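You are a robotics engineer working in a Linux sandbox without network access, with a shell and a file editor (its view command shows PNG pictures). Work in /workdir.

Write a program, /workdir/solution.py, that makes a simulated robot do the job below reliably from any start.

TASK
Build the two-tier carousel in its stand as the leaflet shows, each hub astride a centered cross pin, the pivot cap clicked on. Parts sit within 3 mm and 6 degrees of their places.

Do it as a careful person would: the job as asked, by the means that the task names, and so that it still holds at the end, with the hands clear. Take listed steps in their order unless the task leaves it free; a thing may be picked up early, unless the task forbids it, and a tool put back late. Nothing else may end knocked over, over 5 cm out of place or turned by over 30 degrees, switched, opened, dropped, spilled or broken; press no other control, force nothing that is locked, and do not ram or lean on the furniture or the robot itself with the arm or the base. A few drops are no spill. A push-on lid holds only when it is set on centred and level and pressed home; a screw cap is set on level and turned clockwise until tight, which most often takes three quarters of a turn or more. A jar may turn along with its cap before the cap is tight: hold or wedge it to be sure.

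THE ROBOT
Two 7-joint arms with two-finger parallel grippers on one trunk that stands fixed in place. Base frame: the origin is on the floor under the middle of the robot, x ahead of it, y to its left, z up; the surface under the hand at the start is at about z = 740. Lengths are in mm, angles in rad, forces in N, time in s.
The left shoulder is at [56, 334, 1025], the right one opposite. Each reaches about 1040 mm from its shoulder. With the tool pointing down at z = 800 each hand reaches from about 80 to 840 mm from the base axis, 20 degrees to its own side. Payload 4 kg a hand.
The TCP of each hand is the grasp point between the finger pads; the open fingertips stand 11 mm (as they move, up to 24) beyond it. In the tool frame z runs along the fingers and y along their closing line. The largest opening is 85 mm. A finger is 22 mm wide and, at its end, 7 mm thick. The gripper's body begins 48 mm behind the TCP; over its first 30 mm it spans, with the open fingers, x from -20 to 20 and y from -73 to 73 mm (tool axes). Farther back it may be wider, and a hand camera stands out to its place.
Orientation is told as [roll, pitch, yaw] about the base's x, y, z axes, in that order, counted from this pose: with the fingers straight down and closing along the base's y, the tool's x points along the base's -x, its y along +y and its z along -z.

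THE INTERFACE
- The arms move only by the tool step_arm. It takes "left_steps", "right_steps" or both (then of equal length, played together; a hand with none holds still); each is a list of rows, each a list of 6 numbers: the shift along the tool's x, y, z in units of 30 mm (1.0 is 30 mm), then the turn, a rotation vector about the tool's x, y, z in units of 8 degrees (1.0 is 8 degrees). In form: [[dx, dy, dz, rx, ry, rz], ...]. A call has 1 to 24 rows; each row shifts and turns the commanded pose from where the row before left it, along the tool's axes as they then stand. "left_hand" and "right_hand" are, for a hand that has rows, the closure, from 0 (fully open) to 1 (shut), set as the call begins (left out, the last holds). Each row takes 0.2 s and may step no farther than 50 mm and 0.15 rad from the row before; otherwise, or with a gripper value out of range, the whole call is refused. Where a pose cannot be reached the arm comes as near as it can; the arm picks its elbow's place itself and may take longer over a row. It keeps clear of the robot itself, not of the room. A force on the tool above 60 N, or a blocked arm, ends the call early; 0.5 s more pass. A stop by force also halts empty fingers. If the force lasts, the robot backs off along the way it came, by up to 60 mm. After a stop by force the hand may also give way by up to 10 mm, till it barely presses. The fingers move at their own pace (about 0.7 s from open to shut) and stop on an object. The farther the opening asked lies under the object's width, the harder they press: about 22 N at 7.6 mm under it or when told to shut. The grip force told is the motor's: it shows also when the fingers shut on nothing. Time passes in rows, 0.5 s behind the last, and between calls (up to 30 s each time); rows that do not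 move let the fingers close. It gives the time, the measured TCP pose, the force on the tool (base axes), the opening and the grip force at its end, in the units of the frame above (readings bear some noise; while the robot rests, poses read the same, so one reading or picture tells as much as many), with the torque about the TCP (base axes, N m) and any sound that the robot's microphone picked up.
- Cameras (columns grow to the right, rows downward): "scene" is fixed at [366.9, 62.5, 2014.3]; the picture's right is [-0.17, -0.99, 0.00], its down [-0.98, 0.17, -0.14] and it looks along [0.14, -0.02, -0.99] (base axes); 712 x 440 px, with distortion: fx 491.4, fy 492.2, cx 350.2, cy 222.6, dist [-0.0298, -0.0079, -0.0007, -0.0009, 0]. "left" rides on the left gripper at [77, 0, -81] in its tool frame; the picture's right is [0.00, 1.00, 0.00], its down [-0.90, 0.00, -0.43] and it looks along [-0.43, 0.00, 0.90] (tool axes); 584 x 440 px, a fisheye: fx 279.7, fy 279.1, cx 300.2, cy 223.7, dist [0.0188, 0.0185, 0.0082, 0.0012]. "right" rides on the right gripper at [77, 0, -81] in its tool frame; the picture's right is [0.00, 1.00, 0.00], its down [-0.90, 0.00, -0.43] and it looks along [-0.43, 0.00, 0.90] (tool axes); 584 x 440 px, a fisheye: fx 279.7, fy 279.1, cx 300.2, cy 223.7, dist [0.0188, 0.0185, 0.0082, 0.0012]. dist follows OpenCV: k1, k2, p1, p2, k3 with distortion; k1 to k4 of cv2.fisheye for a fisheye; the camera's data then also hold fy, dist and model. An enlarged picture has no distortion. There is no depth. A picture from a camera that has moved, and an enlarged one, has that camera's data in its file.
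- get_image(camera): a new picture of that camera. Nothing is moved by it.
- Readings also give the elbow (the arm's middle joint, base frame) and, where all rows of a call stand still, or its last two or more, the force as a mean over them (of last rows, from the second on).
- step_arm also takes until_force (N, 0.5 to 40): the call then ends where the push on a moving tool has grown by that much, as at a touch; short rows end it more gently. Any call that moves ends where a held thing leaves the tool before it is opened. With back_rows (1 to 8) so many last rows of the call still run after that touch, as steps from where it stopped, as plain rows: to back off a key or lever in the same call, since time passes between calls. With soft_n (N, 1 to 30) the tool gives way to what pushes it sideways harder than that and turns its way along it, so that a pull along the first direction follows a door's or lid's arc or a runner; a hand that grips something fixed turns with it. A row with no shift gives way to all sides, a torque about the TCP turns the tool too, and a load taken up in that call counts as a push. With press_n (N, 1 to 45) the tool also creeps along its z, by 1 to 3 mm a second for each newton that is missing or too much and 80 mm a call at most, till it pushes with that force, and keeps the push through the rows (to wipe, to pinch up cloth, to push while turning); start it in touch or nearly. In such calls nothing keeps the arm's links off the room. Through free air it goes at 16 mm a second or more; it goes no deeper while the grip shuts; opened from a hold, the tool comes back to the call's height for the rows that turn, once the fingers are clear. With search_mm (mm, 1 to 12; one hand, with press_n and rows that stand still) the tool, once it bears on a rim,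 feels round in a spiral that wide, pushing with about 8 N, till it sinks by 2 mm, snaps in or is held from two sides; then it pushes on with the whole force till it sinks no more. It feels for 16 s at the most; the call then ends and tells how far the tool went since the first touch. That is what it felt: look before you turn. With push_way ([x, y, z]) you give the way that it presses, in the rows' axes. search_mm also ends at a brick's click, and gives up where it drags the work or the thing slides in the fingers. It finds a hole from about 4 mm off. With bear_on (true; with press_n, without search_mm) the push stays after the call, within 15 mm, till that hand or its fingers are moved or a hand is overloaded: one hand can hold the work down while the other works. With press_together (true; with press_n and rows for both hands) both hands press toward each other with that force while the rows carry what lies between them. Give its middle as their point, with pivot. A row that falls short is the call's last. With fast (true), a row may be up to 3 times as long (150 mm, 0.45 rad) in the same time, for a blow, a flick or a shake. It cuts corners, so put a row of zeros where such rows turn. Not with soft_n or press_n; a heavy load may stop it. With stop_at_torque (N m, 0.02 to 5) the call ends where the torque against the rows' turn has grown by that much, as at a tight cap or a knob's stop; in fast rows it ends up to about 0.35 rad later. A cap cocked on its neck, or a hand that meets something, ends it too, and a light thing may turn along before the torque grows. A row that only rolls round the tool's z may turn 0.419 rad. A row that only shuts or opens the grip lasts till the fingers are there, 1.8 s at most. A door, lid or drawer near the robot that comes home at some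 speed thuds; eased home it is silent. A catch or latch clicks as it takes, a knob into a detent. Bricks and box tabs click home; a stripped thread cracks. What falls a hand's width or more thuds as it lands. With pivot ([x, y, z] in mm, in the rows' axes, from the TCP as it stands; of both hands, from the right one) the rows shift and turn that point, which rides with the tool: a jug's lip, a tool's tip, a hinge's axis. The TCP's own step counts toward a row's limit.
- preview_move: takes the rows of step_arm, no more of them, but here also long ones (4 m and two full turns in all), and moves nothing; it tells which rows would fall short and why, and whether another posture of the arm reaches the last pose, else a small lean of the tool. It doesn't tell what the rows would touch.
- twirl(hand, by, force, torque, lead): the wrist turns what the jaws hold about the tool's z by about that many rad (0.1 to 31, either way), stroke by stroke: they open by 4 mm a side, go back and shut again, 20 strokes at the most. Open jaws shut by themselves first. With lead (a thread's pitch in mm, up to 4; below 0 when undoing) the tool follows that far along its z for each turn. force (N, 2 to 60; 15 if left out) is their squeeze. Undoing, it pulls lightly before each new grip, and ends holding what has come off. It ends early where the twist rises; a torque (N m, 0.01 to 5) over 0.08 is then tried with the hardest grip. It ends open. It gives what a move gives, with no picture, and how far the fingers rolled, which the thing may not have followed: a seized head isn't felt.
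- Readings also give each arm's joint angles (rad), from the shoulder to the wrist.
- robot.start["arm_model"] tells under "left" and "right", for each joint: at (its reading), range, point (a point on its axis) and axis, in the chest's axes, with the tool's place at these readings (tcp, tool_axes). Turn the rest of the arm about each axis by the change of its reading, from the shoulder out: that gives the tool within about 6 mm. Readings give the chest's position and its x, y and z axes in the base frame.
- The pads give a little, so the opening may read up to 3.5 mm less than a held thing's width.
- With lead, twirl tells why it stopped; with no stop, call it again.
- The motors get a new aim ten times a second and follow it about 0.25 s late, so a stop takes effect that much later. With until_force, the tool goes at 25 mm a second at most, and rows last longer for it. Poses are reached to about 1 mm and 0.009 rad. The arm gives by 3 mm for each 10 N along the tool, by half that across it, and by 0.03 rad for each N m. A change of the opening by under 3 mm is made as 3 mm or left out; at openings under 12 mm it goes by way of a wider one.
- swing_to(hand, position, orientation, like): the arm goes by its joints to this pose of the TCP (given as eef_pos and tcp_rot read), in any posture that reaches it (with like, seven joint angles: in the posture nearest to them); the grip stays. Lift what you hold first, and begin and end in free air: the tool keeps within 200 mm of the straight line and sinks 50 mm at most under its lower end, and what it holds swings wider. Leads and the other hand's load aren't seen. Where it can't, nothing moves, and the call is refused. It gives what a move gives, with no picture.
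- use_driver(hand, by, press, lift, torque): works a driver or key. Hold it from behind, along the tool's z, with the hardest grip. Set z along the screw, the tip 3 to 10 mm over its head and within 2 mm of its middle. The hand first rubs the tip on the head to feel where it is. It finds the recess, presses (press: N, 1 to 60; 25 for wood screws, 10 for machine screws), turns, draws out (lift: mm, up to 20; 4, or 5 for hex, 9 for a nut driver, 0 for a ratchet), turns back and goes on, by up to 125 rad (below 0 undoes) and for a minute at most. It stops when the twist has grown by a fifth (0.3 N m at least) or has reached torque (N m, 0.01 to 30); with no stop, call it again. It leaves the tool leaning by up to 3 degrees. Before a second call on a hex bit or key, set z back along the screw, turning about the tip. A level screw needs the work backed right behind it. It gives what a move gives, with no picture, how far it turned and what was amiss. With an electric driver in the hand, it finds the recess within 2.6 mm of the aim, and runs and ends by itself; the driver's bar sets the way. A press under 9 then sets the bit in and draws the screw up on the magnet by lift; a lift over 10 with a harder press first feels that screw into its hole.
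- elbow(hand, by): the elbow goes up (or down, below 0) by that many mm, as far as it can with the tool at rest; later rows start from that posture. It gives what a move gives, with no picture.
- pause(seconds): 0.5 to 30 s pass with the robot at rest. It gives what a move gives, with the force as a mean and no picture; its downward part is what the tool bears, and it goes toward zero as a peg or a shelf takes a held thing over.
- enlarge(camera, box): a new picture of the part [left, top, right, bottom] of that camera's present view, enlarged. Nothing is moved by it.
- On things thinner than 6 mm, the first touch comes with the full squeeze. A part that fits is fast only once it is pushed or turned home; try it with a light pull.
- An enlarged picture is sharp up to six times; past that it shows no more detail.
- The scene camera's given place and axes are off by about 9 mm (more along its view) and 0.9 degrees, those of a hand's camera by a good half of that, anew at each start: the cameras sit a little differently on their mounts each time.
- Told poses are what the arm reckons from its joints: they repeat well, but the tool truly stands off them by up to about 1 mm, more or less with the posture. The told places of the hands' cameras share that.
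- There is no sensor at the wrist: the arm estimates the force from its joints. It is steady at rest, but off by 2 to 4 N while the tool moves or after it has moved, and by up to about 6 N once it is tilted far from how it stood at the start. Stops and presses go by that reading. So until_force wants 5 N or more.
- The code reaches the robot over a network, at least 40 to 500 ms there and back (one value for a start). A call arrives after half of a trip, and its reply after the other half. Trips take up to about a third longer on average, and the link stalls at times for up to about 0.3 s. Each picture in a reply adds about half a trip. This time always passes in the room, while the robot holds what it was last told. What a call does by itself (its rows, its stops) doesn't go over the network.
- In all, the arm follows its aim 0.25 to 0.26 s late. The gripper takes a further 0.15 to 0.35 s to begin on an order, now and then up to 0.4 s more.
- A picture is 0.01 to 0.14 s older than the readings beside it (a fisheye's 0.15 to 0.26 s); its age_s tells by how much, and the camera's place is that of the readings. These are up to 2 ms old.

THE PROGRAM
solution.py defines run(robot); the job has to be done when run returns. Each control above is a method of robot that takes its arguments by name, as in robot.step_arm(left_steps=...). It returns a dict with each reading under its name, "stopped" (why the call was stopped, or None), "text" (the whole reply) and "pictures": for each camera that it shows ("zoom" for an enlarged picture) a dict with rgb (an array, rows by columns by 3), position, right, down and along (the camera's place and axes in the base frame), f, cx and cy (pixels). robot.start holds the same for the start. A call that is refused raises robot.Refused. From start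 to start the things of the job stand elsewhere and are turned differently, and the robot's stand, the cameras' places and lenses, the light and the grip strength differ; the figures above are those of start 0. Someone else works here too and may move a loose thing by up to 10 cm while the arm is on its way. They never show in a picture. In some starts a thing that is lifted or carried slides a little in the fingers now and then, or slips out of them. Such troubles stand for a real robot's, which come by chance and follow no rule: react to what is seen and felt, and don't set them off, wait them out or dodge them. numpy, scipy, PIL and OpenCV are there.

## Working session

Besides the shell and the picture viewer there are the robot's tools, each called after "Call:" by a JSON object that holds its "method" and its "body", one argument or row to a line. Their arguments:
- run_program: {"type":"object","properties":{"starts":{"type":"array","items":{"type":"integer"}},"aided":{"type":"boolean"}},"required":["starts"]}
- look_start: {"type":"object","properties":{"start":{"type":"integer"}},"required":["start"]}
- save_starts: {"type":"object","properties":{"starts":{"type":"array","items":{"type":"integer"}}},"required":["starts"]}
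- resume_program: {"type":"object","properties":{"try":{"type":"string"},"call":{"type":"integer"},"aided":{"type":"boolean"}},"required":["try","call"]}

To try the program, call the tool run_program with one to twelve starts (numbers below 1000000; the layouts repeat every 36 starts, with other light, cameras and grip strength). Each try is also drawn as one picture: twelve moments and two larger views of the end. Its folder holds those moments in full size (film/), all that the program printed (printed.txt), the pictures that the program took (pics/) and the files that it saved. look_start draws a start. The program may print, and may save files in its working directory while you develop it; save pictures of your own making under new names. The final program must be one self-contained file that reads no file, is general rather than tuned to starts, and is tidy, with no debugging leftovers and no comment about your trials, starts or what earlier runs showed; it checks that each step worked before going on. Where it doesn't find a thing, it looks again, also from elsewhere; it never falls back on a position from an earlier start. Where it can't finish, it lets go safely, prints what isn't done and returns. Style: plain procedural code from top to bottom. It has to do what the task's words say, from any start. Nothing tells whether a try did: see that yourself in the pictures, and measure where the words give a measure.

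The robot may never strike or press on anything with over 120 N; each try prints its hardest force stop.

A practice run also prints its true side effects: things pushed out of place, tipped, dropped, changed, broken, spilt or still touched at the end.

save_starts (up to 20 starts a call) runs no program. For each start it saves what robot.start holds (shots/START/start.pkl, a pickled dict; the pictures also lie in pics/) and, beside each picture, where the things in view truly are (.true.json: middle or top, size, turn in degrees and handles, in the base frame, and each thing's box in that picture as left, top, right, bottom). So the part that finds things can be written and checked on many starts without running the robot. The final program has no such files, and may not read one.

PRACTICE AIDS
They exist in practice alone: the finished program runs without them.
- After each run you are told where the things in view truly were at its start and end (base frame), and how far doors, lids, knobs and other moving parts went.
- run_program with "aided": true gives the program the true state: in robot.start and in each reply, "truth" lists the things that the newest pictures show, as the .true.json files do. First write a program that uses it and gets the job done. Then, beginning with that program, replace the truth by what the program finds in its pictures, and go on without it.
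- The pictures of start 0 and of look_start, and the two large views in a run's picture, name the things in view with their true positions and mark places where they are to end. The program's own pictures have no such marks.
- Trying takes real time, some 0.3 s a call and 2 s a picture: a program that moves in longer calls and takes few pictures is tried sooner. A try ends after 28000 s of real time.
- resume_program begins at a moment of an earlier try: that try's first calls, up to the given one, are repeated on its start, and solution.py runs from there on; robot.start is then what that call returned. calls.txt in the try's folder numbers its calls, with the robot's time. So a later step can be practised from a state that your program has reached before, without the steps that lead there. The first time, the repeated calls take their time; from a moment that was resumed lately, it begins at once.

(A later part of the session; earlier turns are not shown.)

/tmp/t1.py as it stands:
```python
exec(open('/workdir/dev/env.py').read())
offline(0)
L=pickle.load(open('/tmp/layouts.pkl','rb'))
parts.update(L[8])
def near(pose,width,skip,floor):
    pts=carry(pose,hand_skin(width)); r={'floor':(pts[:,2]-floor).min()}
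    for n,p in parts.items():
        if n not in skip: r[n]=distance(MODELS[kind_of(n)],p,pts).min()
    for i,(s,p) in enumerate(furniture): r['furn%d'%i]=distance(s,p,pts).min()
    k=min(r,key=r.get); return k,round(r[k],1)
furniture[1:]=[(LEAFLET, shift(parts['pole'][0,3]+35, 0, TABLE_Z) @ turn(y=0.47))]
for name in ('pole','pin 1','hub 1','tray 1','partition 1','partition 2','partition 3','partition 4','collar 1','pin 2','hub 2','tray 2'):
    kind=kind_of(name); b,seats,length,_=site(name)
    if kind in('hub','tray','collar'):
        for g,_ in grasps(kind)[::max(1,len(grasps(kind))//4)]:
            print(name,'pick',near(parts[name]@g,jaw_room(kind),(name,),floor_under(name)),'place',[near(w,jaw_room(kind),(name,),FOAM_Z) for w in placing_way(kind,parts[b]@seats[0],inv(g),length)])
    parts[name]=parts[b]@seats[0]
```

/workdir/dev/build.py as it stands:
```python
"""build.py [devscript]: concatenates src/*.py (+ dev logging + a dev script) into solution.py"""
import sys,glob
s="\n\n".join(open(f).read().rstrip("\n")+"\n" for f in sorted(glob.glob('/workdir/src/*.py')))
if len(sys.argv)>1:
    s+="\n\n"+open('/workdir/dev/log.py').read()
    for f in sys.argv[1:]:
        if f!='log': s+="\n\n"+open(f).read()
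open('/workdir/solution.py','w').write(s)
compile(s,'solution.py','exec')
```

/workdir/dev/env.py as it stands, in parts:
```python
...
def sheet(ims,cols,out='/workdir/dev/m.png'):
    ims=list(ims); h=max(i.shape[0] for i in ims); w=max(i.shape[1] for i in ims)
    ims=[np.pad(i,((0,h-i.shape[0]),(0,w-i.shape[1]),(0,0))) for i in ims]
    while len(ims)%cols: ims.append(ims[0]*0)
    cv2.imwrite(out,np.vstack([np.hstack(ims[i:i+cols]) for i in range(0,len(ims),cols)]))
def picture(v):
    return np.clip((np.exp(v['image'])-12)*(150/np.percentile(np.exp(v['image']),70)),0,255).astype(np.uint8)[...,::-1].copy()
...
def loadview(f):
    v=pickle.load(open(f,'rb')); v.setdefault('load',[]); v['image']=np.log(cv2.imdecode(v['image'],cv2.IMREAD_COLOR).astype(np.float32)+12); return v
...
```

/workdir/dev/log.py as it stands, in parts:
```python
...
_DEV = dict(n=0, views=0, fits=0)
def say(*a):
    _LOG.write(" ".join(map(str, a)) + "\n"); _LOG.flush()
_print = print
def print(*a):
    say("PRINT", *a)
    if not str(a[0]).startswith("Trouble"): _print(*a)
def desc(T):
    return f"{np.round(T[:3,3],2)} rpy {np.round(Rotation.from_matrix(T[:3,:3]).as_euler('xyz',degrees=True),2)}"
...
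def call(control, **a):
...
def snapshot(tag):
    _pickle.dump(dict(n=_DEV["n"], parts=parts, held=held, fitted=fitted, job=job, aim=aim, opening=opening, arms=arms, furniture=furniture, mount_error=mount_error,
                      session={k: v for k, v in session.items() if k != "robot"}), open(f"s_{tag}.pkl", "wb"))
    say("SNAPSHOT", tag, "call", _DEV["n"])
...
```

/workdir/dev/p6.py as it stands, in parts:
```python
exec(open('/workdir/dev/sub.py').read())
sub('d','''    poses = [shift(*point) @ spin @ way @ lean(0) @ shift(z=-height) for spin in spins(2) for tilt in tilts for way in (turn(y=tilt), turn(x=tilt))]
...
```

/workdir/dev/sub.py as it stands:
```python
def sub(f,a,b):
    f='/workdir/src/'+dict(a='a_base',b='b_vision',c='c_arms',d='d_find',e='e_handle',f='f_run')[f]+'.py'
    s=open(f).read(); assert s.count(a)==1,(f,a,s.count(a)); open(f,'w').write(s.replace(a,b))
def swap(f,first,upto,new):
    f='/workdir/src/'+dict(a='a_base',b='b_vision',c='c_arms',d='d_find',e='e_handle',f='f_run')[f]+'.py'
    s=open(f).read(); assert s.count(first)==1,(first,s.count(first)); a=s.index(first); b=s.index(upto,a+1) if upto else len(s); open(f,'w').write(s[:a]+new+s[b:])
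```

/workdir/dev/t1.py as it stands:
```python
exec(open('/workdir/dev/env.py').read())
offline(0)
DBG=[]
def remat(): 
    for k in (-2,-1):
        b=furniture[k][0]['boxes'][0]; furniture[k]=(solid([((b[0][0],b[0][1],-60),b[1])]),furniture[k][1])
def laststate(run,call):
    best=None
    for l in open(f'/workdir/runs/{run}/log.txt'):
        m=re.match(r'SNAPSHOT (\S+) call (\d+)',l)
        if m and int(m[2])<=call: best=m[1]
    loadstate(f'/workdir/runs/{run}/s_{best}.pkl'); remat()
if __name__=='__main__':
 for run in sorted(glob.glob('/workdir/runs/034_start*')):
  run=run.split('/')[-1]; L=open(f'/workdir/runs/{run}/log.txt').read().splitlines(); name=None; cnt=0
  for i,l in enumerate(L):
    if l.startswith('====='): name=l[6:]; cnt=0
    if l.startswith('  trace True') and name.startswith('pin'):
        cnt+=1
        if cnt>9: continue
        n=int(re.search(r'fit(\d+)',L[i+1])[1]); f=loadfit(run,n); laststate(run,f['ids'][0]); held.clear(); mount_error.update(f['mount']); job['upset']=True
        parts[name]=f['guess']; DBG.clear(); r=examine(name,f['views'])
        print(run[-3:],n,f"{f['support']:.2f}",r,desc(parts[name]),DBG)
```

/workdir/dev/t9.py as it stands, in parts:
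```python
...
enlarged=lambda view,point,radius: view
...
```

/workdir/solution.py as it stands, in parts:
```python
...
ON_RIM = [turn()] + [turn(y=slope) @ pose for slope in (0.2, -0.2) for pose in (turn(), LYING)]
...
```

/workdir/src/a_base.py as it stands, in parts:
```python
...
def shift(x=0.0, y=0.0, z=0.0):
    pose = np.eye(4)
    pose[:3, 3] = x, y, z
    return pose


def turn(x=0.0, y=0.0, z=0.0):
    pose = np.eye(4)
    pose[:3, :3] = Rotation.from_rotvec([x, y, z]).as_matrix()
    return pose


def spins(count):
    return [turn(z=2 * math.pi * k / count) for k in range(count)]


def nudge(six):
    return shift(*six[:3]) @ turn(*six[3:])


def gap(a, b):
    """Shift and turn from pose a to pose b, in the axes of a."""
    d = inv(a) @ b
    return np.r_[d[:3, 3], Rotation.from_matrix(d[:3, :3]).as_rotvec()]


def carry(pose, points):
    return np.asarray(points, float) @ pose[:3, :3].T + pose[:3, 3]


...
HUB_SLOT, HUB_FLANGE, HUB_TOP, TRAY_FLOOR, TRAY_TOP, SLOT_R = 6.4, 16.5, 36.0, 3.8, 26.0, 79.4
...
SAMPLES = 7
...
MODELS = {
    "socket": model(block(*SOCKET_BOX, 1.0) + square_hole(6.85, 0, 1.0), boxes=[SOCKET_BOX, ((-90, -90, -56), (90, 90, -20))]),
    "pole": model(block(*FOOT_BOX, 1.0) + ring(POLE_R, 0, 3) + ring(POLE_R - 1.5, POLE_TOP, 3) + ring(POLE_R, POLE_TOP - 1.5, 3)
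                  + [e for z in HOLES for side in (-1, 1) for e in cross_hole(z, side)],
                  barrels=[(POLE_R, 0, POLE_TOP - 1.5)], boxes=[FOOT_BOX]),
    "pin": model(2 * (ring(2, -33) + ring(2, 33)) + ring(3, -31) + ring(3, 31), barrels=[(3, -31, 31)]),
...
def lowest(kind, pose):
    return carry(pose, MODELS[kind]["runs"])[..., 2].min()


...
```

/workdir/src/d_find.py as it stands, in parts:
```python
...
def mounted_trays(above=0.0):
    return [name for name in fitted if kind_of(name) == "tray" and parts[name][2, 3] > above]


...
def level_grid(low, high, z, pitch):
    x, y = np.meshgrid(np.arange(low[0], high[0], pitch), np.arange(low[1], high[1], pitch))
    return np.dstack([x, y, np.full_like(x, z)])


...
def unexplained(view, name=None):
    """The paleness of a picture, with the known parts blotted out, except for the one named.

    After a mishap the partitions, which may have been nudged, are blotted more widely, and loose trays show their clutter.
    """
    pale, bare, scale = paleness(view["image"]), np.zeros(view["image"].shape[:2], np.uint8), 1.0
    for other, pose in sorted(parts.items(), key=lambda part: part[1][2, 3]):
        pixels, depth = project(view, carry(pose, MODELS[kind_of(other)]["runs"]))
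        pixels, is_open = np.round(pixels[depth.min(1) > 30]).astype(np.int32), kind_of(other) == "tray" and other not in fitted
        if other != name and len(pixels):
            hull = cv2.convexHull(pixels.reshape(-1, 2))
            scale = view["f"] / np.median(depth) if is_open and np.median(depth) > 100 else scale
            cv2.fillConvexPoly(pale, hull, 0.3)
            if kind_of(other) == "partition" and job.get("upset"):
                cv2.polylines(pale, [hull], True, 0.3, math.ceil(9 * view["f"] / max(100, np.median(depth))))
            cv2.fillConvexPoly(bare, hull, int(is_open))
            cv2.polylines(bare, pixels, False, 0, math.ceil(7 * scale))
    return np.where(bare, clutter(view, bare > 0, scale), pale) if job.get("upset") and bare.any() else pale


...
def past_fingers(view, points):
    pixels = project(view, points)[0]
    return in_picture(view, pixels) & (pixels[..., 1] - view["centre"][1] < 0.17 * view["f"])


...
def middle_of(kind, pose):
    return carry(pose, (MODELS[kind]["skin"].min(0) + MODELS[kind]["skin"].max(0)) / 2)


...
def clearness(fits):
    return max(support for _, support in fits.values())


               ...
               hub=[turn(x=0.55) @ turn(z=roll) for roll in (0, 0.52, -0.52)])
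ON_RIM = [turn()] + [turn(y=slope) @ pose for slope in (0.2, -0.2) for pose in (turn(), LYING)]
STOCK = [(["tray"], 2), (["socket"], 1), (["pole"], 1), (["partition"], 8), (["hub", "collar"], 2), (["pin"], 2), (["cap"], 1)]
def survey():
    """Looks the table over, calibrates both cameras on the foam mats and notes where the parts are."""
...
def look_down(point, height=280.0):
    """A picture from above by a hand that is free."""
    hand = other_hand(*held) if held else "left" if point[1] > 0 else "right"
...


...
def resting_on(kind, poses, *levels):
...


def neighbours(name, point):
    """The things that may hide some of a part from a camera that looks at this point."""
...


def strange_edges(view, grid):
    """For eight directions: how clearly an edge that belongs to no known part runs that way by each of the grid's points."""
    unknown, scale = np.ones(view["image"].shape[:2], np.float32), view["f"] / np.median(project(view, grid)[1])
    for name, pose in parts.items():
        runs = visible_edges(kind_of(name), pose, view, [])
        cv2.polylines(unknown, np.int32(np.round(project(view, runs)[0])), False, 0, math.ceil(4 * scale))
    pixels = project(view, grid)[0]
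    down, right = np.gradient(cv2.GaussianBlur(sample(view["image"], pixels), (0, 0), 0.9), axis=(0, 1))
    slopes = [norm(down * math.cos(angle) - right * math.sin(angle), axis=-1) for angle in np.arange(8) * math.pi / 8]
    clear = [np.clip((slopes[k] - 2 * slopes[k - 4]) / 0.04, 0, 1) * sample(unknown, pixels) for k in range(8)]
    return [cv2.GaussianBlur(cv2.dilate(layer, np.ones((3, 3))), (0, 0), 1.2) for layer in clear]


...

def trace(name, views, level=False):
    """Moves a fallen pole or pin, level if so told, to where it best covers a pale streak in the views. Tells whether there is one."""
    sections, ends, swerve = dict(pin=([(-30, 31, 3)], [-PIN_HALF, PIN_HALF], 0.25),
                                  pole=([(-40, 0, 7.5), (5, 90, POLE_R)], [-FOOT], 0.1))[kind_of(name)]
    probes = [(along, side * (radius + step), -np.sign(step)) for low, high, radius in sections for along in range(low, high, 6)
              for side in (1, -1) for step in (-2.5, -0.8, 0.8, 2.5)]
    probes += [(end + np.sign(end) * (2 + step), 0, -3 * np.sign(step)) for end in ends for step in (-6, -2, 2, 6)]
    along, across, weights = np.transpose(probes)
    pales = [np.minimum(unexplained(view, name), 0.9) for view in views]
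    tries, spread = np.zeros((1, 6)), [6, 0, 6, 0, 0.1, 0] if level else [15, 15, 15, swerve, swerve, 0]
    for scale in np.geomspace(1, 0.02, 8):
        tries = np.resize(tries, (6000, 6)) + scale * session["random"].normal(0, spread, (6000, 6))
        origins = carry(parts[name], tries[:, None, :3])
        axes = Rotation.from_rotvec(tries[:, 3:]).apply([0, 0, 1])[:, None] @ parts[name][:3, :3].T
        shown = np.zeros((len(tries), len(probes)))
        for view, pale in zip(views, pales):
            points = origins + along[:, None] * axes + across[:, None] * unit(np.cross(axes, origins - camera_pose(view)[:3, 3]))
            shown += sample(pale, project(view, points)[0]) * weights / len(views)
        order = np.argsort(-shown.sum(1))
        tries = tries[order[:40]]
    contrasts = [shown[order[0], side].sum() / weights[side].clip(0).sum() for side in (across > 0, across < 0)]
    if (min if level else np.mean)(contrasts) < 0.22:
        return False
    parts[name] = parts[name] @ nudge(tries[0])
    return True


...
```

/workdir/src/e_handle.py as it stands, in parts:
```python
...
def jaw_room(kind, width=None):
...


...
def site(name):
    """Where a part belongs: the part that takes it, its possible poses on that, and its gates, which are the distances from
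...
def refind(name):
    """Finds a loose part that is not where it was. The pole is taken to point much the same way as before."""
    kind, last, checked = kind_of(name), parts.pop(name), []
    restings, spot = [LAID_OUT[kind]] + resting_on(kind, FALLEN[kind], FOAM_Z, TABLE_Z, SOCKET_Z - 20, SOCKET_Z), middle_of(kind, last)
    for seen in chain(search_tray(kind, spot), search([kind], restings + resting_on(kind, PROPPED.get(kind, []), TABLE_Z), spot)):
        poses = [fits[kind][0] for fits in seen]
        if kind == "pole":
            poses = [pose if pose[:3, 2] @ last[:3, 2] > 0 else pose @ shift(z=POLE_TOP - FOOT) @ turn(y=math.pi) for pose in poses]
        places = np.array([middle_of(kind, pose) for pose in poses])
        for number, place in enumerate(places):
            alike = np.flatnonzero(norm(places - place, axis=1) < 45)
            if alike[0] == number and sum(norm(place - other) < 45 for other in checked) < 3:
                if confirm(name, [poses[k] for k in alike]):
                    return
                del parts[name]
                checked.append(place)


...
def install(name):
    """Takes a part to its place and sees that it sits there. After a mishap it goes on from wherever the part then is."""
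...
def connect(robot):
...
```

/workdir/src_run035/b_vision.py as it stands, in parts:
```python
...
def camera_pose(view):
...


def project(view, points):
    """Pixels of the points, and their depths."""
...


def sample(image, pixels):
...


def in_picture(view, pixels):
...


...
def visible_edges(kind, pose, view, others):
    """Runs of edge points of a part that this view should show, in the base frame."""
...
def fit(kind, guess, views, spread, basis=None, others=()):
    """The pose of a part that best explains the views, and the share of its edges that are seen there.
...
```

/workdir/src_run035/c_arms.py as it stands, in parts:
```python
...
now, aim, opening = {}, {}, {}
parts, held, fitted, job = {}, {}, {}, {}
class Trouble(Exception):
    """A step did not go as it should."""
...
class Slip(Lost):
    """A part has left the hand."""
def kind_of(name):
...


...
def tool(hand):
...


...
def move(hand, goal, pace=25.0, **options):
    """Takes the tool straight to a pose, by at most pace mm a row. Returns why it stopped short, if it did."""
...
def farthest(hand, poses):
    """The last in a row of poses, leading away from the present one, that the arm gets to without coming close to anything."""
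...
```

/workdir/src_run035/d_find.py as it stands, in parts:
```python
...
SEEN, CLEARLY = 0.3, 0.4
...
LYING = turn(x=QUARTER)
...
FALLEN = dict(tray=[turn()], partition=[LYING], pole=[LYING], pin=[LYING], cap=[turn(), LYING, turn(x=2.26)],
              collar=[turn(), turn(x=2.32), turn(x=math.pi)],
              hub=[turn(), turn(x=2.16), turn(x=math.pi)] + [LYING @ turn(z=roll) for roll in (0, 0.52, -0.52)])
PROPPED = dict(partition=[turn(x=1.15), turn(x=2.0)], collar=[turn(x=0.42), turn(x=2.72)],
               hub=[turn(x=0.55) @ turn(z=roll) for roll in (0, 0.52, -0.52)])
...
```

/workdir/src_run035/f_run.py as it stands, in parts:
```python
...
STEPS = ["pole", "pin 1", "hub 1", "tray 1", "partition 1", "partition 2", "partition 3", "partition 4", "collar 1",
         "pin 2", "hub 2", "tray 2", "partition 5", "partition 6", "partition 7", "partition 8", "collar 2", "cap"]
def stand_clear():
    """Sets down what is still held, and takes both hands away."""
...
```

View /workdir/dev/m.png

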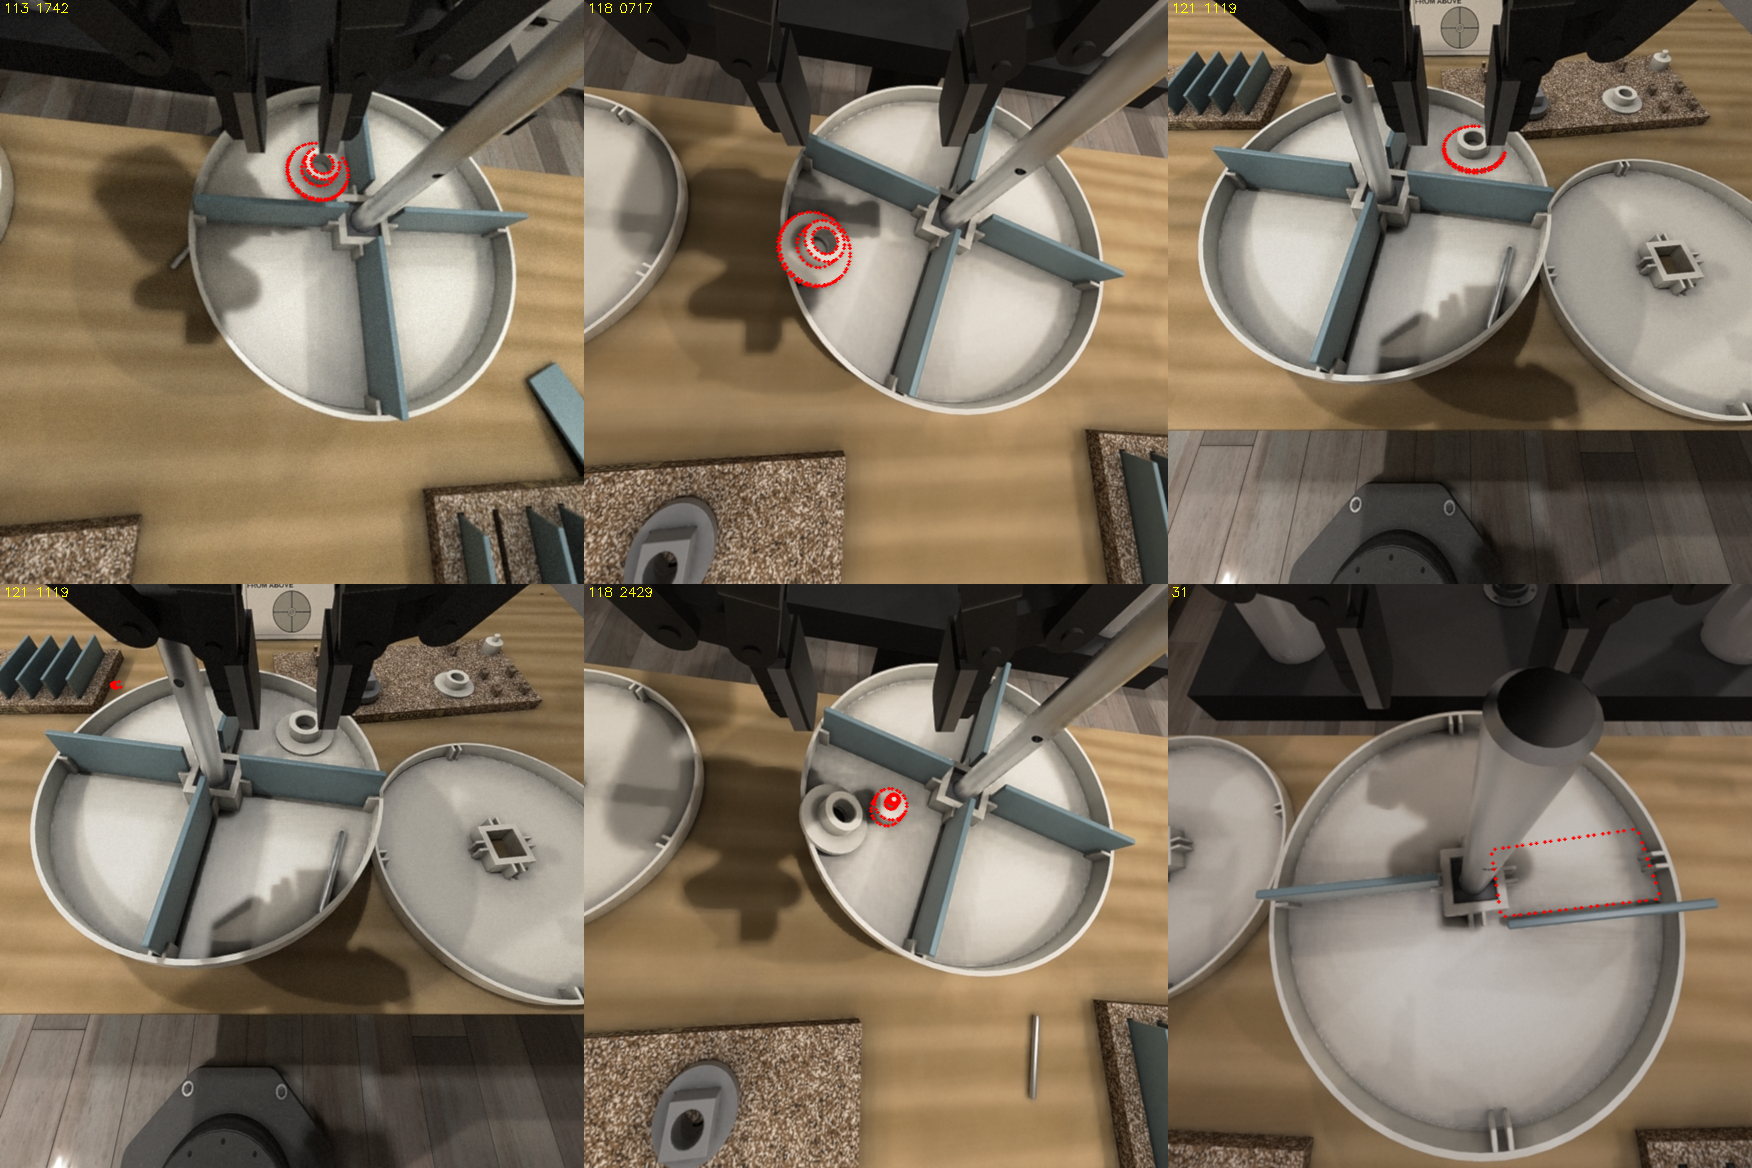

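```bash
cd /workdir && cat > /tmp/e3.py <<'EOF'
exec(open('/workdir/dev/sub.py').read())
swap('d','def strange_edges','def trace(','''def strange_edges(kind, view, grid, inside):
    """For eight directions: how clearly an edge that belongs to no known part runs that way by each point of a grid over a tray.

    Of a partition, only the outline of its colour counts.
    """
    pixels, depth = project(view, grid)
    unknown, shade = np.ones(view["image"].shape[:2], np.float32), cv2.GaussianBlur(sample(view["image"], pixels), (0, 0), 0.9)
    for name, pose in parts.items():
        runs = np.int32(np.round(project(view, visible_edges(kind_of(name), pose, view, []))[0]))
        cv2.polylines(unknown, runs, False, 0, math.ceil(5 * view["f"] / np.median(depth)))
    blue = shade[..., 2] - shade[..., 0]
    down, right = np.gradient(np.clip(blue - np.median(blue[inside]), 0.1, 0.3) if kind == "partition" else shade.mean(-1))
    slopes = [np.abs(down * math.cos(angle) - right * math.sin(angle)) for angle in np.arange(8) * math.pi / 8]
    counts = sample(unknown, pixels) * past_fingers(view, grid)
    clear = [np.clip((slopes[k] - 2 * slopes[k - 4] - 0.005) / 0.03, 0, 1) * counts for k in range(8)]
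    return [cv2.GaussianBlur(cv2.dilate(layer, np.ones((3, 3))), (0, 0), 1.2) for layer in clear]


def best_match(kind, resting, view, point, tray):
    """Where round a point in a tray a part that rests so has the greatest share of its edges on strange edges: that share and the pose."""
    middle, eye, reach, border = middle_of(kind, resting), camera_pose(view)[:3, 3], 85, 80
    grid = level_grid(point - reach - border, point + reach + border, middle[2] + 0.3 * (middle[2] - lowest(kind, resting)), 1.0)
    inside = norm(grid[..., :2] - tray[:2, 3], axis=-1) < 130
    layers, best = strange_edges(kind, view, grid, inside), (0.0, resting)
    step = 2 * math.pi if kind in ("collar", "cap") and abs(resting[2, 2]) > 0.99 else 3.5 / MODELS[kind]["size"]
    for yaw in np.arange(0, math.pi if kind == "pin" else 2 * math.pi, step):
        pose = shift(*point[:2]) @ turn(z=yaw) @ shift(*-middle[:2]) @ resting
        runs = visible_edges(kind, pose, view, []) - eye
        runs = eye[:2] - point[:2] + border + runs[..., :2] * (grid[0, 0, 2] - eye[2]) / runs[..., 2:]
        ways = np.round(np.arctan2(*(runs[:, -1] - runs[:, 0]).T[::-1]) * 8 / math.pi).astype(int) % 8
        corners = np.clip(np.round(runs[:, SAMPLES // 2]), 0, 2 * border).astype(int)
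        score = sum(layers[way][y:y + 2 * reach, x:x + 2 * reach] for way, (x, y) in zip(ways, corners)) / (len(runs) + 8)
        score = score * inside[border:border + 2 * reach, border:border + 2 * reach]
        y, x = np.unravel_index(score.argmax(), score.shape)
        best = max(best, (score[y, x], shift(x - reach, y - reach) @ pose), key=lambda match: match[0])
    return best


def search_tray(kind, spot):
    """Looks into the quarters of the highest mounted tray, if a part that fell from a spot may have landed in it.

    Since the tray is as pale as the parts, they are found by their edges. For each picture it yields the sightings, clearest first.
    """
    tray = parts[mounted_trays()[-1]] if mounted_trays() else None
    if tray is None or kind == "tray" or norm(spot[:2] - tray[:2, 3]) > 260 or spot[2] < tray[2, 3]:
        return
    for point in sorted((carry(tray @ spin, (55, 55, TRAY_FLOOR)) for spin in spins(4)), key=lambda point: norm(point - spot)):
        restings = resting_on(kind, FALLEN[kind] + PROPPED.get(kind, []), point[2])
        if kind == "partition":
            restings += resting_on(kind, ON_RIM, point[2]) + resting_on(kind, [turn(), LYING], point[2] + TRAY_TOP - TRAY_FLOOR)
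        with suppress(NoWay):
            view = look_down(point, 230)
            matches = [best_match(kind, resting, view, point, tray) for resting in restings]
            fits = [fit(kind, pose, [enlarged(view, point, 140)], [2, 2, 2, 0.05, 0.05, 0.05], shift(*middle_of(kind, pose)),
                        neighbours(None, point)) for share, pose in matches if share > SEEN]
            yield sorted([{kind: result} for result in fits if result[1] > SEEN], key=clearness, reverse=True)


''')
sub('d','''ON_RIM = [turn()] + [turn(y=slope) @ pose for slope in (0.2, -0.2) for pose in (turn(), LYING)]''','''ON_RIM = [turn(), turn(y=0.2), turn(y=0.22) @ LYING, turn(y=0.36) @ LYING]''')
EOF
python3 /tmp/e3.py && python3 dev/t9.py
```

```text
113 1742 collar 0.9 s [0.16 0.34 0.24 0.3  0.33] []
113 1742 collar 1.9 s [0.6  0.45 0.33 0.61 0.44] [([372, 32, 851], 1, 0.55), ([378, 29, 873], 155, 0.47), ([376, 44, 869], 179, 0.33)]
113 1742 collar 3.0 s [0.29 0.43 0.36 0.34 0.41] []
113 1742 collar 4.0 s [0.57 0.48 0.39 0.6  0.46] [([372, 32, 850], 1, 0.5), ([374, 27, 861], 24, 0.38), ([385, 23, 873], 159, 0.36)]
118 0717 collar 1.1 s [0.4  0.46 0.33 0.42 0.48] []
118 0717 collar 2.2 s [0.58 0.51 0.4  0.65 0.49] [([539, -187, 862], 24, 0.58), ([539, -185, 873], 156, 0.39)]
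118 0717 collar 3.2 s [0.3  0.54 0.31 0.32 0.35] [([473, 41, 874], 136, 0.37)]
118 0717 collar 4.2 s [0.14 0.38 0.23 0.23 0.31] []
121 1119 collar 0.9 s [0.23 0.35 0.25 0.27 0.34] []
121 1119 collar 1.9 s [0.26 0.41 0.28 0.31 0.31] []
121 1119 collar 2.9 s [0.3  0.52 0.34 0.35 0.41] [([387, -133, 873], 131, 0.32)]
121 1119 collar 4.0 s [0.8  0.54 0.7  0.69 0.59] [([542, -149, 867], 178, 0.63), ([554, -148, 849], 1, 0.6), ([542, -150, 873], 155, 0.45)]
121 1119 pin 0.3 s [0.48] [([519, -94, 854], 90, 0.41)]
121 1119 pin 0.5 s [0.59] []
121 1119 pin 0.8 s [0.59] []
121 1119 pin 1.0 s [0.73] []
118 2429 cap 0.6 s [0.38 0.71 0.55] []
118 2429 cap 1.3 s [0.73 0.65 0.71] [([526, -142, 850], 1, 0.55)]
118 2429 cap 2.0 s [0.33 0.49 0.56] []
118 2429 cap 2.6 s [0.24 0.44 0.36] []
31 partition 2.1 s [0.18 0.18 0.18 0.17 0.17 0.19 0.19 0.17 0.19] []
31 partition 4.4 s [0.36 0.29 0.29 0.22 0.21 0.35 0.36 0.24 0.33] [([422, -7, 866], 90, 0.44), ([422, -3, 853], 90, 0.37), ([425, -6, 875], 90, 0.35)]
31 partition 6.6 s [0.21 0.2  0.2  0.22 0.24 0.29 0.27 0.24 0.23] []
31 partition 9.8 s [0.36 0.31 0.34 0.39 0.41 0.42 0.43 0.4  0.36] [([449, -5, 886], 12, 0.57), ([447, -7, 876], 4, 0.55), ([428, -7, 862], 113, 0.54)]
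```

```bash
cd /workdir && cat > dev/t10.py <<'EOF'
exec(open('/workdir/dev/pics.py').read())
__name__='x'; exec(open('/workdir/dev/t1.py').read())
run='034_start121'; laststate(run,1117); held.clear(); parts.pop('pin 2',None)
v=loadview(f'/workdir/runs/{run}/v1119.pkl'); tray=parts['tray 1']; print(desc(tray))
cam=camera_pose(v); px=np.array([583-331,583-290.]); r=cam[:3,:3]@np.r_[(px-v['centre'])/v['f'],1]; P=cam[:3,3]+r*(854-cam[2,3])/r[2]; print(P)
for spin in spins(4):
    pt=carry(tray@spin,(55,55,TRAY_FLOOR)); s,p=best_match('pin',resting_on('pin',[LYING],pt[2])[0],v,pt,tray); print(round(s,2),desc(p))
ims=[]
for f in sorted(glob.glob(f'/workdir/runs/{run}/v*.pkl')):
    if int(f[-8:-4])<1119: continue
    w=loadview(f); c,d=project(w,P)
    if in_picture(w,c) and d<420 and camera_pose(w)[2,3]>950:
        g=level_grid(P-60,P+60,854,0.4); im=sample(w['image'],project(w,g)[0]); ims.append(picture(dict(image=im)))
        grey=cv2.GaussianBlur(im.mean(-1),(0,0),1.5); bh=cv2.morphologyEx(grey,cv2.MORPH_BLACKHAT,cv2.getStructuringElement(cv2.MORPH_ELLIPSE,(21,21)))
        ims.append(cv2.cvtColor(np.uint8(np.clip(bh/0.4,0,1)*255),cv2.COLOR_GRAY2BGR))
        if len(ims)>=12: break
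sheet(ims,6)
EOF
python3 dev/t10.py
```

```text
[488.16 -70.56 846.43] rpy [ -0.87  -0.16 172.58]
[ 408.85 -163.65  854.  ]
0.59 [ 399.5  -141.05  852.55] rpy [90.    0.   18.25]
0.73 [ 578.58 -131.25  852.24] rpy [90.    0.    4.56]
0.59 [565.79 -69.19 853.91] rpy [90.    0.   27.38]
0.48 [518.71 -93.99 854.23] rpy [90.    0.   31.94]
```

View /workdir/dev/m.png

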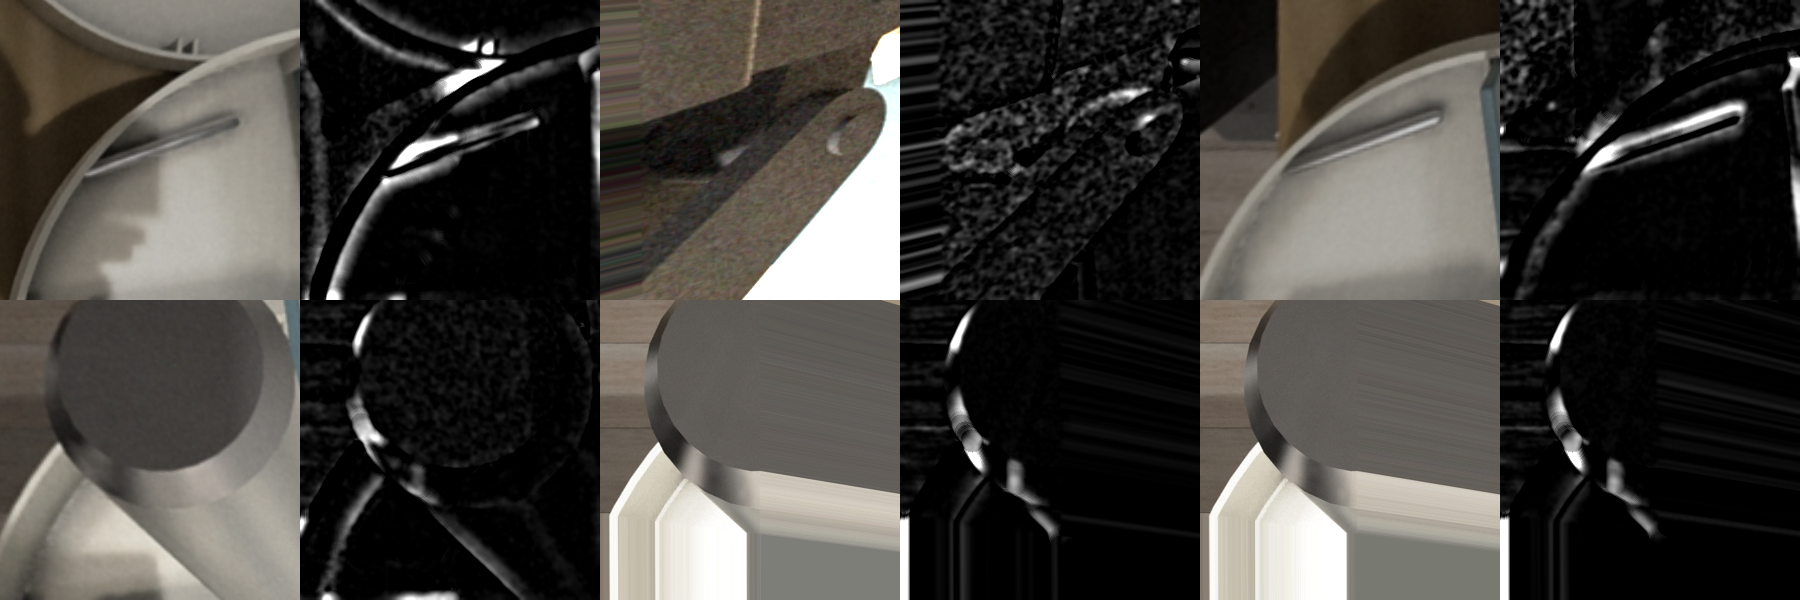

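```bash
cd /workdir && cat > /tmp/e4.py <<'EOF'
exec(open('/workdir/dev/sub.py').read())
swap('d','def search_tray','def trace(','''def search_tray(kind, spot):
    """The clear sightings in the quarters of the highest mounted tray, if a part that fell from a spot may have landed there.

    Since the tray is as pale as the parts, they are found by their edges.
    """
    tray, seen = parts[mounted_trays()[-1]] if mounted_trays() else None, []
    if tray is None or kind == "tray" or norm(spot[:2] - tray[:2, 3]) > 260 or spot[2] < tray[2, 3]:
        return []
    for point in [carry(tray @ spin, (55, 55, TRAY_FLOOR)) for spin in spins(4)]:
        restings = resting_on(kind, FALLEN[kind] + PROPPED.get(kind, []), point[2])
        if kind == "partition":
            restings += resting_on(kind, ON_RIM, point[2]) + resting_on(kind, [turn(), LYING], point[2] + TRAY_TOP - TRAY_FLOOR)
        with suppress(NoWay):
            view = look_down(point, 230)
            matches = [best_match(kind, resting, view, point, tray) for resting in restings]
            seen += [{kind: fit(kind, pose, [enlarged(view, point, 140)], [2, 2, 2, 0.05, 0.05, 0.05], shift(*middle_of(kind, pose)),
                                neighbours(None, point))} for share, pose in matches if share > SEEN]
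    return sorted([fits for fits in seen if clearness(fits) > CLEARLY], key=clearness, reverse=True)


''')
sub('e','chain(search_tray(kind, spot), search(','chain([search_tray(kind, spot)], search(')
sub('d','''is_open = np.round(pixels[depth.min(1) > 30]).astype(np.int32), kind_of(other) == "tray" and other not in fitted''','''is_open = np.round(pixels[depth.min(1) > 30]).astype(np.int32), kind_of(other) == "tray" and (bool(name) or other not in fitted)''')
EOF
python3 /tmp/e4.py
cat > dev/r_tray.py <<'EOF'
_present2 = present
_R = np.random.default_rng(int(_time.time() * 1000) % 100000)
_PLAN = {"partition 1": 1, "partition 2": 1, "partition 3": 0.5, "partition 4": 1, "collar 1": 1, "pin 2": 0.0, "hub 2": 0.7,
         "partition 5": 0.5, "partition 6": 1, "partition 7": 0.3, "partition 8": 1, "collar 2": 0.7, "cap": 1}
def present(hand):
    name, in_hand = held[hand]
    go = _R.uniform() < _PLAN.get(name, 0); _PLAN[name] = _PLAN.get(name, 0) - 1
    if _DEV.get("t0"):
        _print("   back in hand after", _DEV["n"] - _DEV.pop("t0"), "calls from", _DEV.get("where"))
    if not go: return _present2(hand)
    kind, (base, seats, gates) = kind_of(name), site(name)
    _present2(hand)
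    if _R.uniform() < 0.5:
        aside = aim[hand] @ shift(y=_R.choice([-1, 1]) * _R.uniform(12, 30)); mode = "stereo"
    else:
        a = _R.uniform(0, 6.28); job.pop("seat"); mode = "swing"
        aside = shift(35 * math.cos(a), 35 * math.sin(a), _R.uniform(10, 70)) @ aim[hand]
    move(hand, farthest(hand, [aim[hand] @ nudge(gap(aim[hand], aside) * k / 3) for k in (1, 2, 3)]))
    held.pop(hand); parts[name] = tool(hand) @ in_hand; opening[hand] = jaw_room(kind)
    say("DROP", name, desc(parts[name])); _print("DROP", name, mode, np.round(parts[name][:3, 3]))
    call("step_arm", **{hand + "_steps": [[0.0] * 6] * 2, hand + "_hand": 1 - opening[hand] / 85})
    _DEV["t0"] = _DEV["n"]; _DEV["where"] = None; _DEV["refinds"] = 0
    raise Slip("the %s slipped (induced)" % name)
_refind2 = refind
def refind(name):
    _DEV["refinds"] = _DEV.get("refinds", 0) + 1
    if _DEV["refinds"] > 3: raise Trouble("dev: too many searches")
    snapshot("refind%d" % _DEV["n"])
    _refind2(name)
    _DEV["where"] = (np.round(parts[name][:3, 3]).tolist(), round(math.degrees(math.acos(min(1, parts[name][2, 2])))))
_search2 = search
def search(*a):
    for k, seen in enumerate(_search2(*a)):
        yield seen
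        if k == 3: raise Trouble("dev: not found in four looks")
_search_tray = search_tray
def search_tray(kind, spot):
    say(">> search_tray"); r = _search_tray(kind, spot)
    say("   tray:", [(np.round(f[kind][0][:3, 3]).astype(int).tolist(), round(math.degrees(math.acos(f[kind][0][2, 2]))), round(f[kind][1], 2)) for f in r]); return r
_confirm = confirm
def confirm(name, poses):
    say(">> confirm", name, len(poses), desc(poses[0])); r = _confirm(name, poses); say("   confirmed", r); return r
def run(robot):
    connect(robot); survey(); left = list(STEPS)
    while left:
        name = left.pop(0); kind = kind_of(name); _DEV["refinds"] = 0
        try: install(name)
        except Trouble as t:
            _print("FAILED", name, t, _DEV.get("where")); _DEV.pop("t0", None); job.pop("seat", None); stand_clear(); fitted.pop(name, None)
            if name in ("pole", "pin 1", "hub 1", "tray 1"): return
            if kind in ("pin", "hub", "tray"): left = ["cap"]
    stand_clear()
EOF
python3 dev/build.py dev/r_tray.py
```

```text
(no output)
```

Call:
{"method": "run_program", "body": {
  "starts": [58,67,130]
}}

```text
start 58: the program ran to its end; ended at 4458 s after 3246 calls; force stops 0; side effects: none; picture: runs/036_start58/film.png
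truly, at the start (base frame, mm): carousel stand middle [485.0, -76.0, 768.0], turned 105.0 degrees; carousel pole middle [808.0, -347.0, 781.0], turned 8.0 degrees; cross pin middle [723.0, -538.0, 775.0], turned -82.0 degrees; tray hub middle [707.0, -243.0, 778.0], turned -82.0 degrees; carousel tray middle [486.0, 276.0, 753.0], turned 102.0 degrees; tray partition middle [752.0, 383.0, 771.0], turned 3.0 degrees; tray partition middle [754.0, 347.0, 771.0], turned 3.0 degrees; tray partition middle [756.0, 311.0, 771.0], turned 3.0 degrees; tray partition middle [757.0, 276.0, 771.0], turned 3.0 degrees; retaining collar middle [727.0, -388.0, 769.0], turned -82.0 degrees; cross pin middle [763.0, -533.0, 775.0], turned -82.0 degrees; tray hub middle [717.0, -315.0, 778.0], turned -82.0 degrees; carousel tray middle [459.0, -458.0, 753.0], turned 76.0 degrees; tray partition middle [759.0, 240.0, 771.0], turned 3.0 degrees; tray partition middle [761.0, 204.0, 771.0], turned 3.0 degrees; tray partition middle [763.0, 168.0, 771.0], turned 3.0 degrees
truly, at the end (base frame, mm): carousel stand middle [486.0, -75.0, 768.0], turned 105.0 degrees; carousel pole middle [486.0, -75.0, 913.0], turned 15.0 degrees; cross pin middle [485.0, -76.0, 835.0], turned 13.0 degrees; tray hub middle [486.0, -76.0, 849.0], turned -78.0 degrees; carousel tray middle [486.0, -76.0, 860.0], turned 12.0 degrees; tray partition middle [470.0, 2.0, 877.0], turned -78.0 degrees; tray partition middle [502.0, -156.0, 876.0], turned -78.0 degrees; tray partition middle [408.0, -92.0, 876.0], turned 12.0 degrees; tray partition middle [565.0, -60.0, 876.0], turned -168.0 degrees; retaining collar middle [486.0, -76.0, 910.0], turned -141.0 degrees; cross pin middle [488.0, -75.0, 975.0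], turned 15.0 degrees; tray hub middle [486.0, -75.0, 989.0], turned -165.0 degrees; carousel tray middle [486.0, -76.0, 1000.0], turned -75.0 degrees; tray partition middle [507.0, -153.0, 1014.0], turned -75.0 degrees; tray partition middle [419.0, -99.0, 1010.0], turned -1.0 degrees; tray partition middle [563.0, -56.0, 1016.0], turned 15.0 degrees
DROP partition 1 stereo [452.  -3. 921.]
   back in hand after 103 calls from None
DROP partition 2 swing [ 460. -154.  947.]
   back in hand after 50 calls from ([463.0, -154.0, 886.0], 12)
DROP partition 4 swing [555. -99. 934.]
   back in hand after 66 calls from ([555.0, -122.0, 862.0], 98)
DROP collar 1 swing [ 451.  -66. 1116.]
   back in hand after 44 calls from ([423.0, -18.0, 849.0], 1)
DROP hub 2 swing [ 480.  -41. 1114.]
   back in hand after 65 calls from ([425.0, 8.0, 880.0], 124)
DROP partition 6 stereo [ 437.   -8. 1060.]
FAILED partition 6 dev: not found in four looks None
DROP partition 8 swing [ 414.  -62. 1095.]
   back in hand after 100 calls from ([455.0, -3.0, 992.0], 88)
FAILED partition 8 the partition 8 could not be fitted ([455.0, -3.0, 992.0], 88)
DROP collar 2 swing [ 475. -113. 1155.]
   back in hand after 89 calls from ([455.0, -137.0, 1007.0], 178)
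DROP cap stereo [ 486.  -93. 1095.]
FAILED cap dev: not found in four looks None

start 67: the program ran to its end; ended at 2406 s after 1598 calls; force stops 0; side effects: none; picture: runs/036_start67/film.png
truly, at the start (base frame, mm): carousel stand middle [420.0, -78.0, 768.0], turned 95.0 degrees; carousel pole middle [730.0, -378.0, 781.0], turned -2.0 degrees; cross pin middle [613.0, -551.0, 775.0], turned -92.0 degrees; tray hub middle [649.0, -258.0, 778.0], turned -92.0 degrees; carousel tray middle [405.0, 238.0, 753.0], turned -169.0 degrees; tray partition middle [667.0, 334.0, 771.0], turned 1.0 degrees; tray partition middle [668.0, 298.0, 771.0], turned 1.0 degrees; tray partition middle [668.0, 262.0, 771.0], turned 1.0 degrees; tray partition middle [669.0, 226.0, 771.0], turned 1.0 degrees; retaining collar middle [643.0, -404.0, 769.0], turned -92.0 degrees; cross pin middle [653.0, -553.0, 775.0], turned -92.0 degrees; tray hub middle [646.0, -330.0, 778.0], turned -92.0 degrees; carousel tray middle [382.0, -410.0, 753.0], turned 21.0 degrees; tray partition middle [669.0, 190.0, 771.0], turned 1.0 degrees; tray partition middle [670.0, 154.0, 771.0], turned 1.0 degrees; tray partition middle [671.0, 118.0, 771.0], turned 1.0 degrees
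truly, at the end (base frame, mm): carousel stand middle [421.0, -78.0, 768.0], turned 95.0 degrees; carousel pole middle [421.0, -77.0, 913.0], turned 5.0 degrees; cross pin middle [421.0, -77.0, 835.0], turned 6.0 degrees; tray hub middle [421.0, -78.0, 849.0], turned 95.0 degrees; carousel tray middle [421.0, -78.0, 860.0], turned 6.0 degrees; tray partition middle [500.0, -70.0, 876.0], turned 6.0 degrees; tray partition middle [343.0, -86.0, 876.0], turned -174.0 degrees; tray partition middle [413.0, 1.0, 878.0], turned 96.0 degrees; tray partition middle [464.0, -138.0, 853.0], turned -103.0 degrees; retaining collar middle [382.0, -113.0, 863.0], turned -41.0 degrees; cross pin middle [422.0, -77.0, 975.0], turned 6.0 degrees; tray hub middle [421.0, -77.0, 989.0], turned -84.0 degrees; carousel tray middle [421.0, -77.0, 1000.0], turned 7.0 degrees; tray partition middle [343.0, -87.0, 1016.0], turned 7.0 degrees; tray partition middle [502.0, -80.0, 1016.0], turned 18.0 degrees; tray partition middle [430.0, -156.0, 1014.0], turned -83.0 degrees
DROP partition 1 swing [527. -94. 981.]
   back in hand after 62 calls from ([515.0, -118.0, 867.0], 93)
DROP partition 2 swing [ 312. -107.  959.]
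   back in hand after 50 calls from ([335.0, -105.0, 888.0], 13)
DROP partition 3 stereo [387.  -3. 921.]
   back in hand after 82 calls from ([388.0, -6.0, 875.0], 2)
DROP partition 4 stereo [ 449. -152.  922.]
   back in hand after 62 calls from None
DROP collar 1 swing [ 393.  -97. 1143.]
FAILED collar 1 dev: not found in four looks None
DROP hub 2 swing [ 386.  -71. 1129.]
   back in hand after 47 calls from ([349.0, -25.0, 850.0], 2)
DROP partition 6 stereo [ 502.  -99. 1060.]
   back in hand after 30 calls from None
DROP partition 8 stereo [ 395.   -2. 1061.]
   back in hand after 61 calls from None
DROP cap stereo [ 399.  -79. 1097.]
FAILED cap the cap could not be fitted ([321.0, -152.0, 1003.0], 86)

start 130: the program ran to its end; ended at 2659 s after 1877 calls; force stops 0; side effects: none; picture: runs/036_start130/film.png
truly, at the start (base frame, mm): carousel stand middle [485.0, -76.0, 768.0], turned 105.0 degrees; carousel pole middle [808.0, -347.0, 781.0], turned 8.0 degrees; cross pin middle [723.0, -538.0, 775.0], turned -82.0 degrees; tray hub middle [707.0, -243.0, 778.0], turned -82.0 degrees; carousel tray middle [486.0, 276.0, 753.0], turned 102.0 degrees; tray partition middle [752.0, 383.0, 771.0], turned 3.0 degrees; tray partition middle [754.0, 347.0, 771.0], turned 3.0 degrees; tray partition middle [756.0, 311.0, 771.0], turned 3.0 degrees; tray partition middle [757.0, 276.0, 771.0], turned 3.0 degrees; retaining collar middle [727.0, -388.0, 769.0], turned -82.0 degrees; cross pin middle [763.0, -533.0, 775.0], turned -82.0 degrees; tray hub middle [717.0, -315.0, 778.0], turned -82.0 degrees; carousel tray middle [459.0, -458.0, 753.0], turned 76.0 degrees; tray partition middle [759.0, 240.0, 771.0], turned 3.0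 degrees; tray partition middle [761.0, 204.0, 771.0], turned 3.0 degrees; tray partition middle [763.0, 168.0, 771.0], turned 3.0 degrees
truly, at the end (base frame, mm): carousel stand middle [485.0, -76.0, 768.0], turned 105.0 degrees; carousel pole middle [485.0, -76.0, 913.0], turned 15.0 degrees; tray hub middle [486.0, -75.0, 849.0], turned -74.0 degrees; carousel tray middle [486.0, -75.0, 860.0], turned 106.0 degrees; tray partition middle [409.0, -96.0, 876.0], turned -164.0 degrees; tray partition middle [561.0, -53.0, 876.0], turned 16.0 degrees; tray partition middle [507.0, -150.0, 877.0], turned -74.0 degrees; tray partition middle [464.0, 2.0, 875.0], turned -74.0 degrees; carousel tray middle [486.0, -75.0, 1000.0], turned 106.0 degrees; tray partition middle [464.0, 1.0, 1014.0], turned -74.0 degrees; tray partition middle [444.0, -139.0, 995.0], turned -62.0 degrees; tray partition middle [409.0, -96.0, 1022.0], turned 16.0 degrees; tray partition middle [561.0, -53.0, 1016.0], turned 16.0 degrees; retaining collar middle [485.0, -76.0, 1053.0], turned 146.0 degrees; pivot cap middle [602.0, -69.0, 1005.0], turned -124.0 degrees
DROP partition 1 swing [ 377. -108.  984.]
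   back in hand after 64 calls from ([395.0, -81.0, 866.0], 87)
DROP partition 2 swing [545. -22. 950.]
   back in hand after 50 calls from ([551.0, -21.0, 877.0], 1)
DROP partition 4 swing [463.   1. 919.]
FAILED partition 4 dev: not found in four looks None
DROP collar 1 stereo [ 498.  -50. 1096.]
   back in hand after 100 calls from ([528.0, -20.0, 869.0], 179)
DROP partition 6 swing [ 471. -144. 1097.]
FAILED partition 6 dev: not found in four looks ([303.0, -286.0, 746.0], 108)
FAILED partition 7 the partition 7 could not be fitted ([303.0, -286.0, 746.0], 108)
DROP partition 8 stereo [ 554.  -39. 1064.]
   back in hand after 62 calls from None
DROP collar 2 stereo [ 459.  -68. 1097.]
   back in hand after 87 calls from ([421.0, -30.0, 1008.0], 178)
DROP cap swing [ 514.  -97. 1124.]
FAILED cap dev: not found in four looks ([616.0, -77.0, 1005.0], 90)
```

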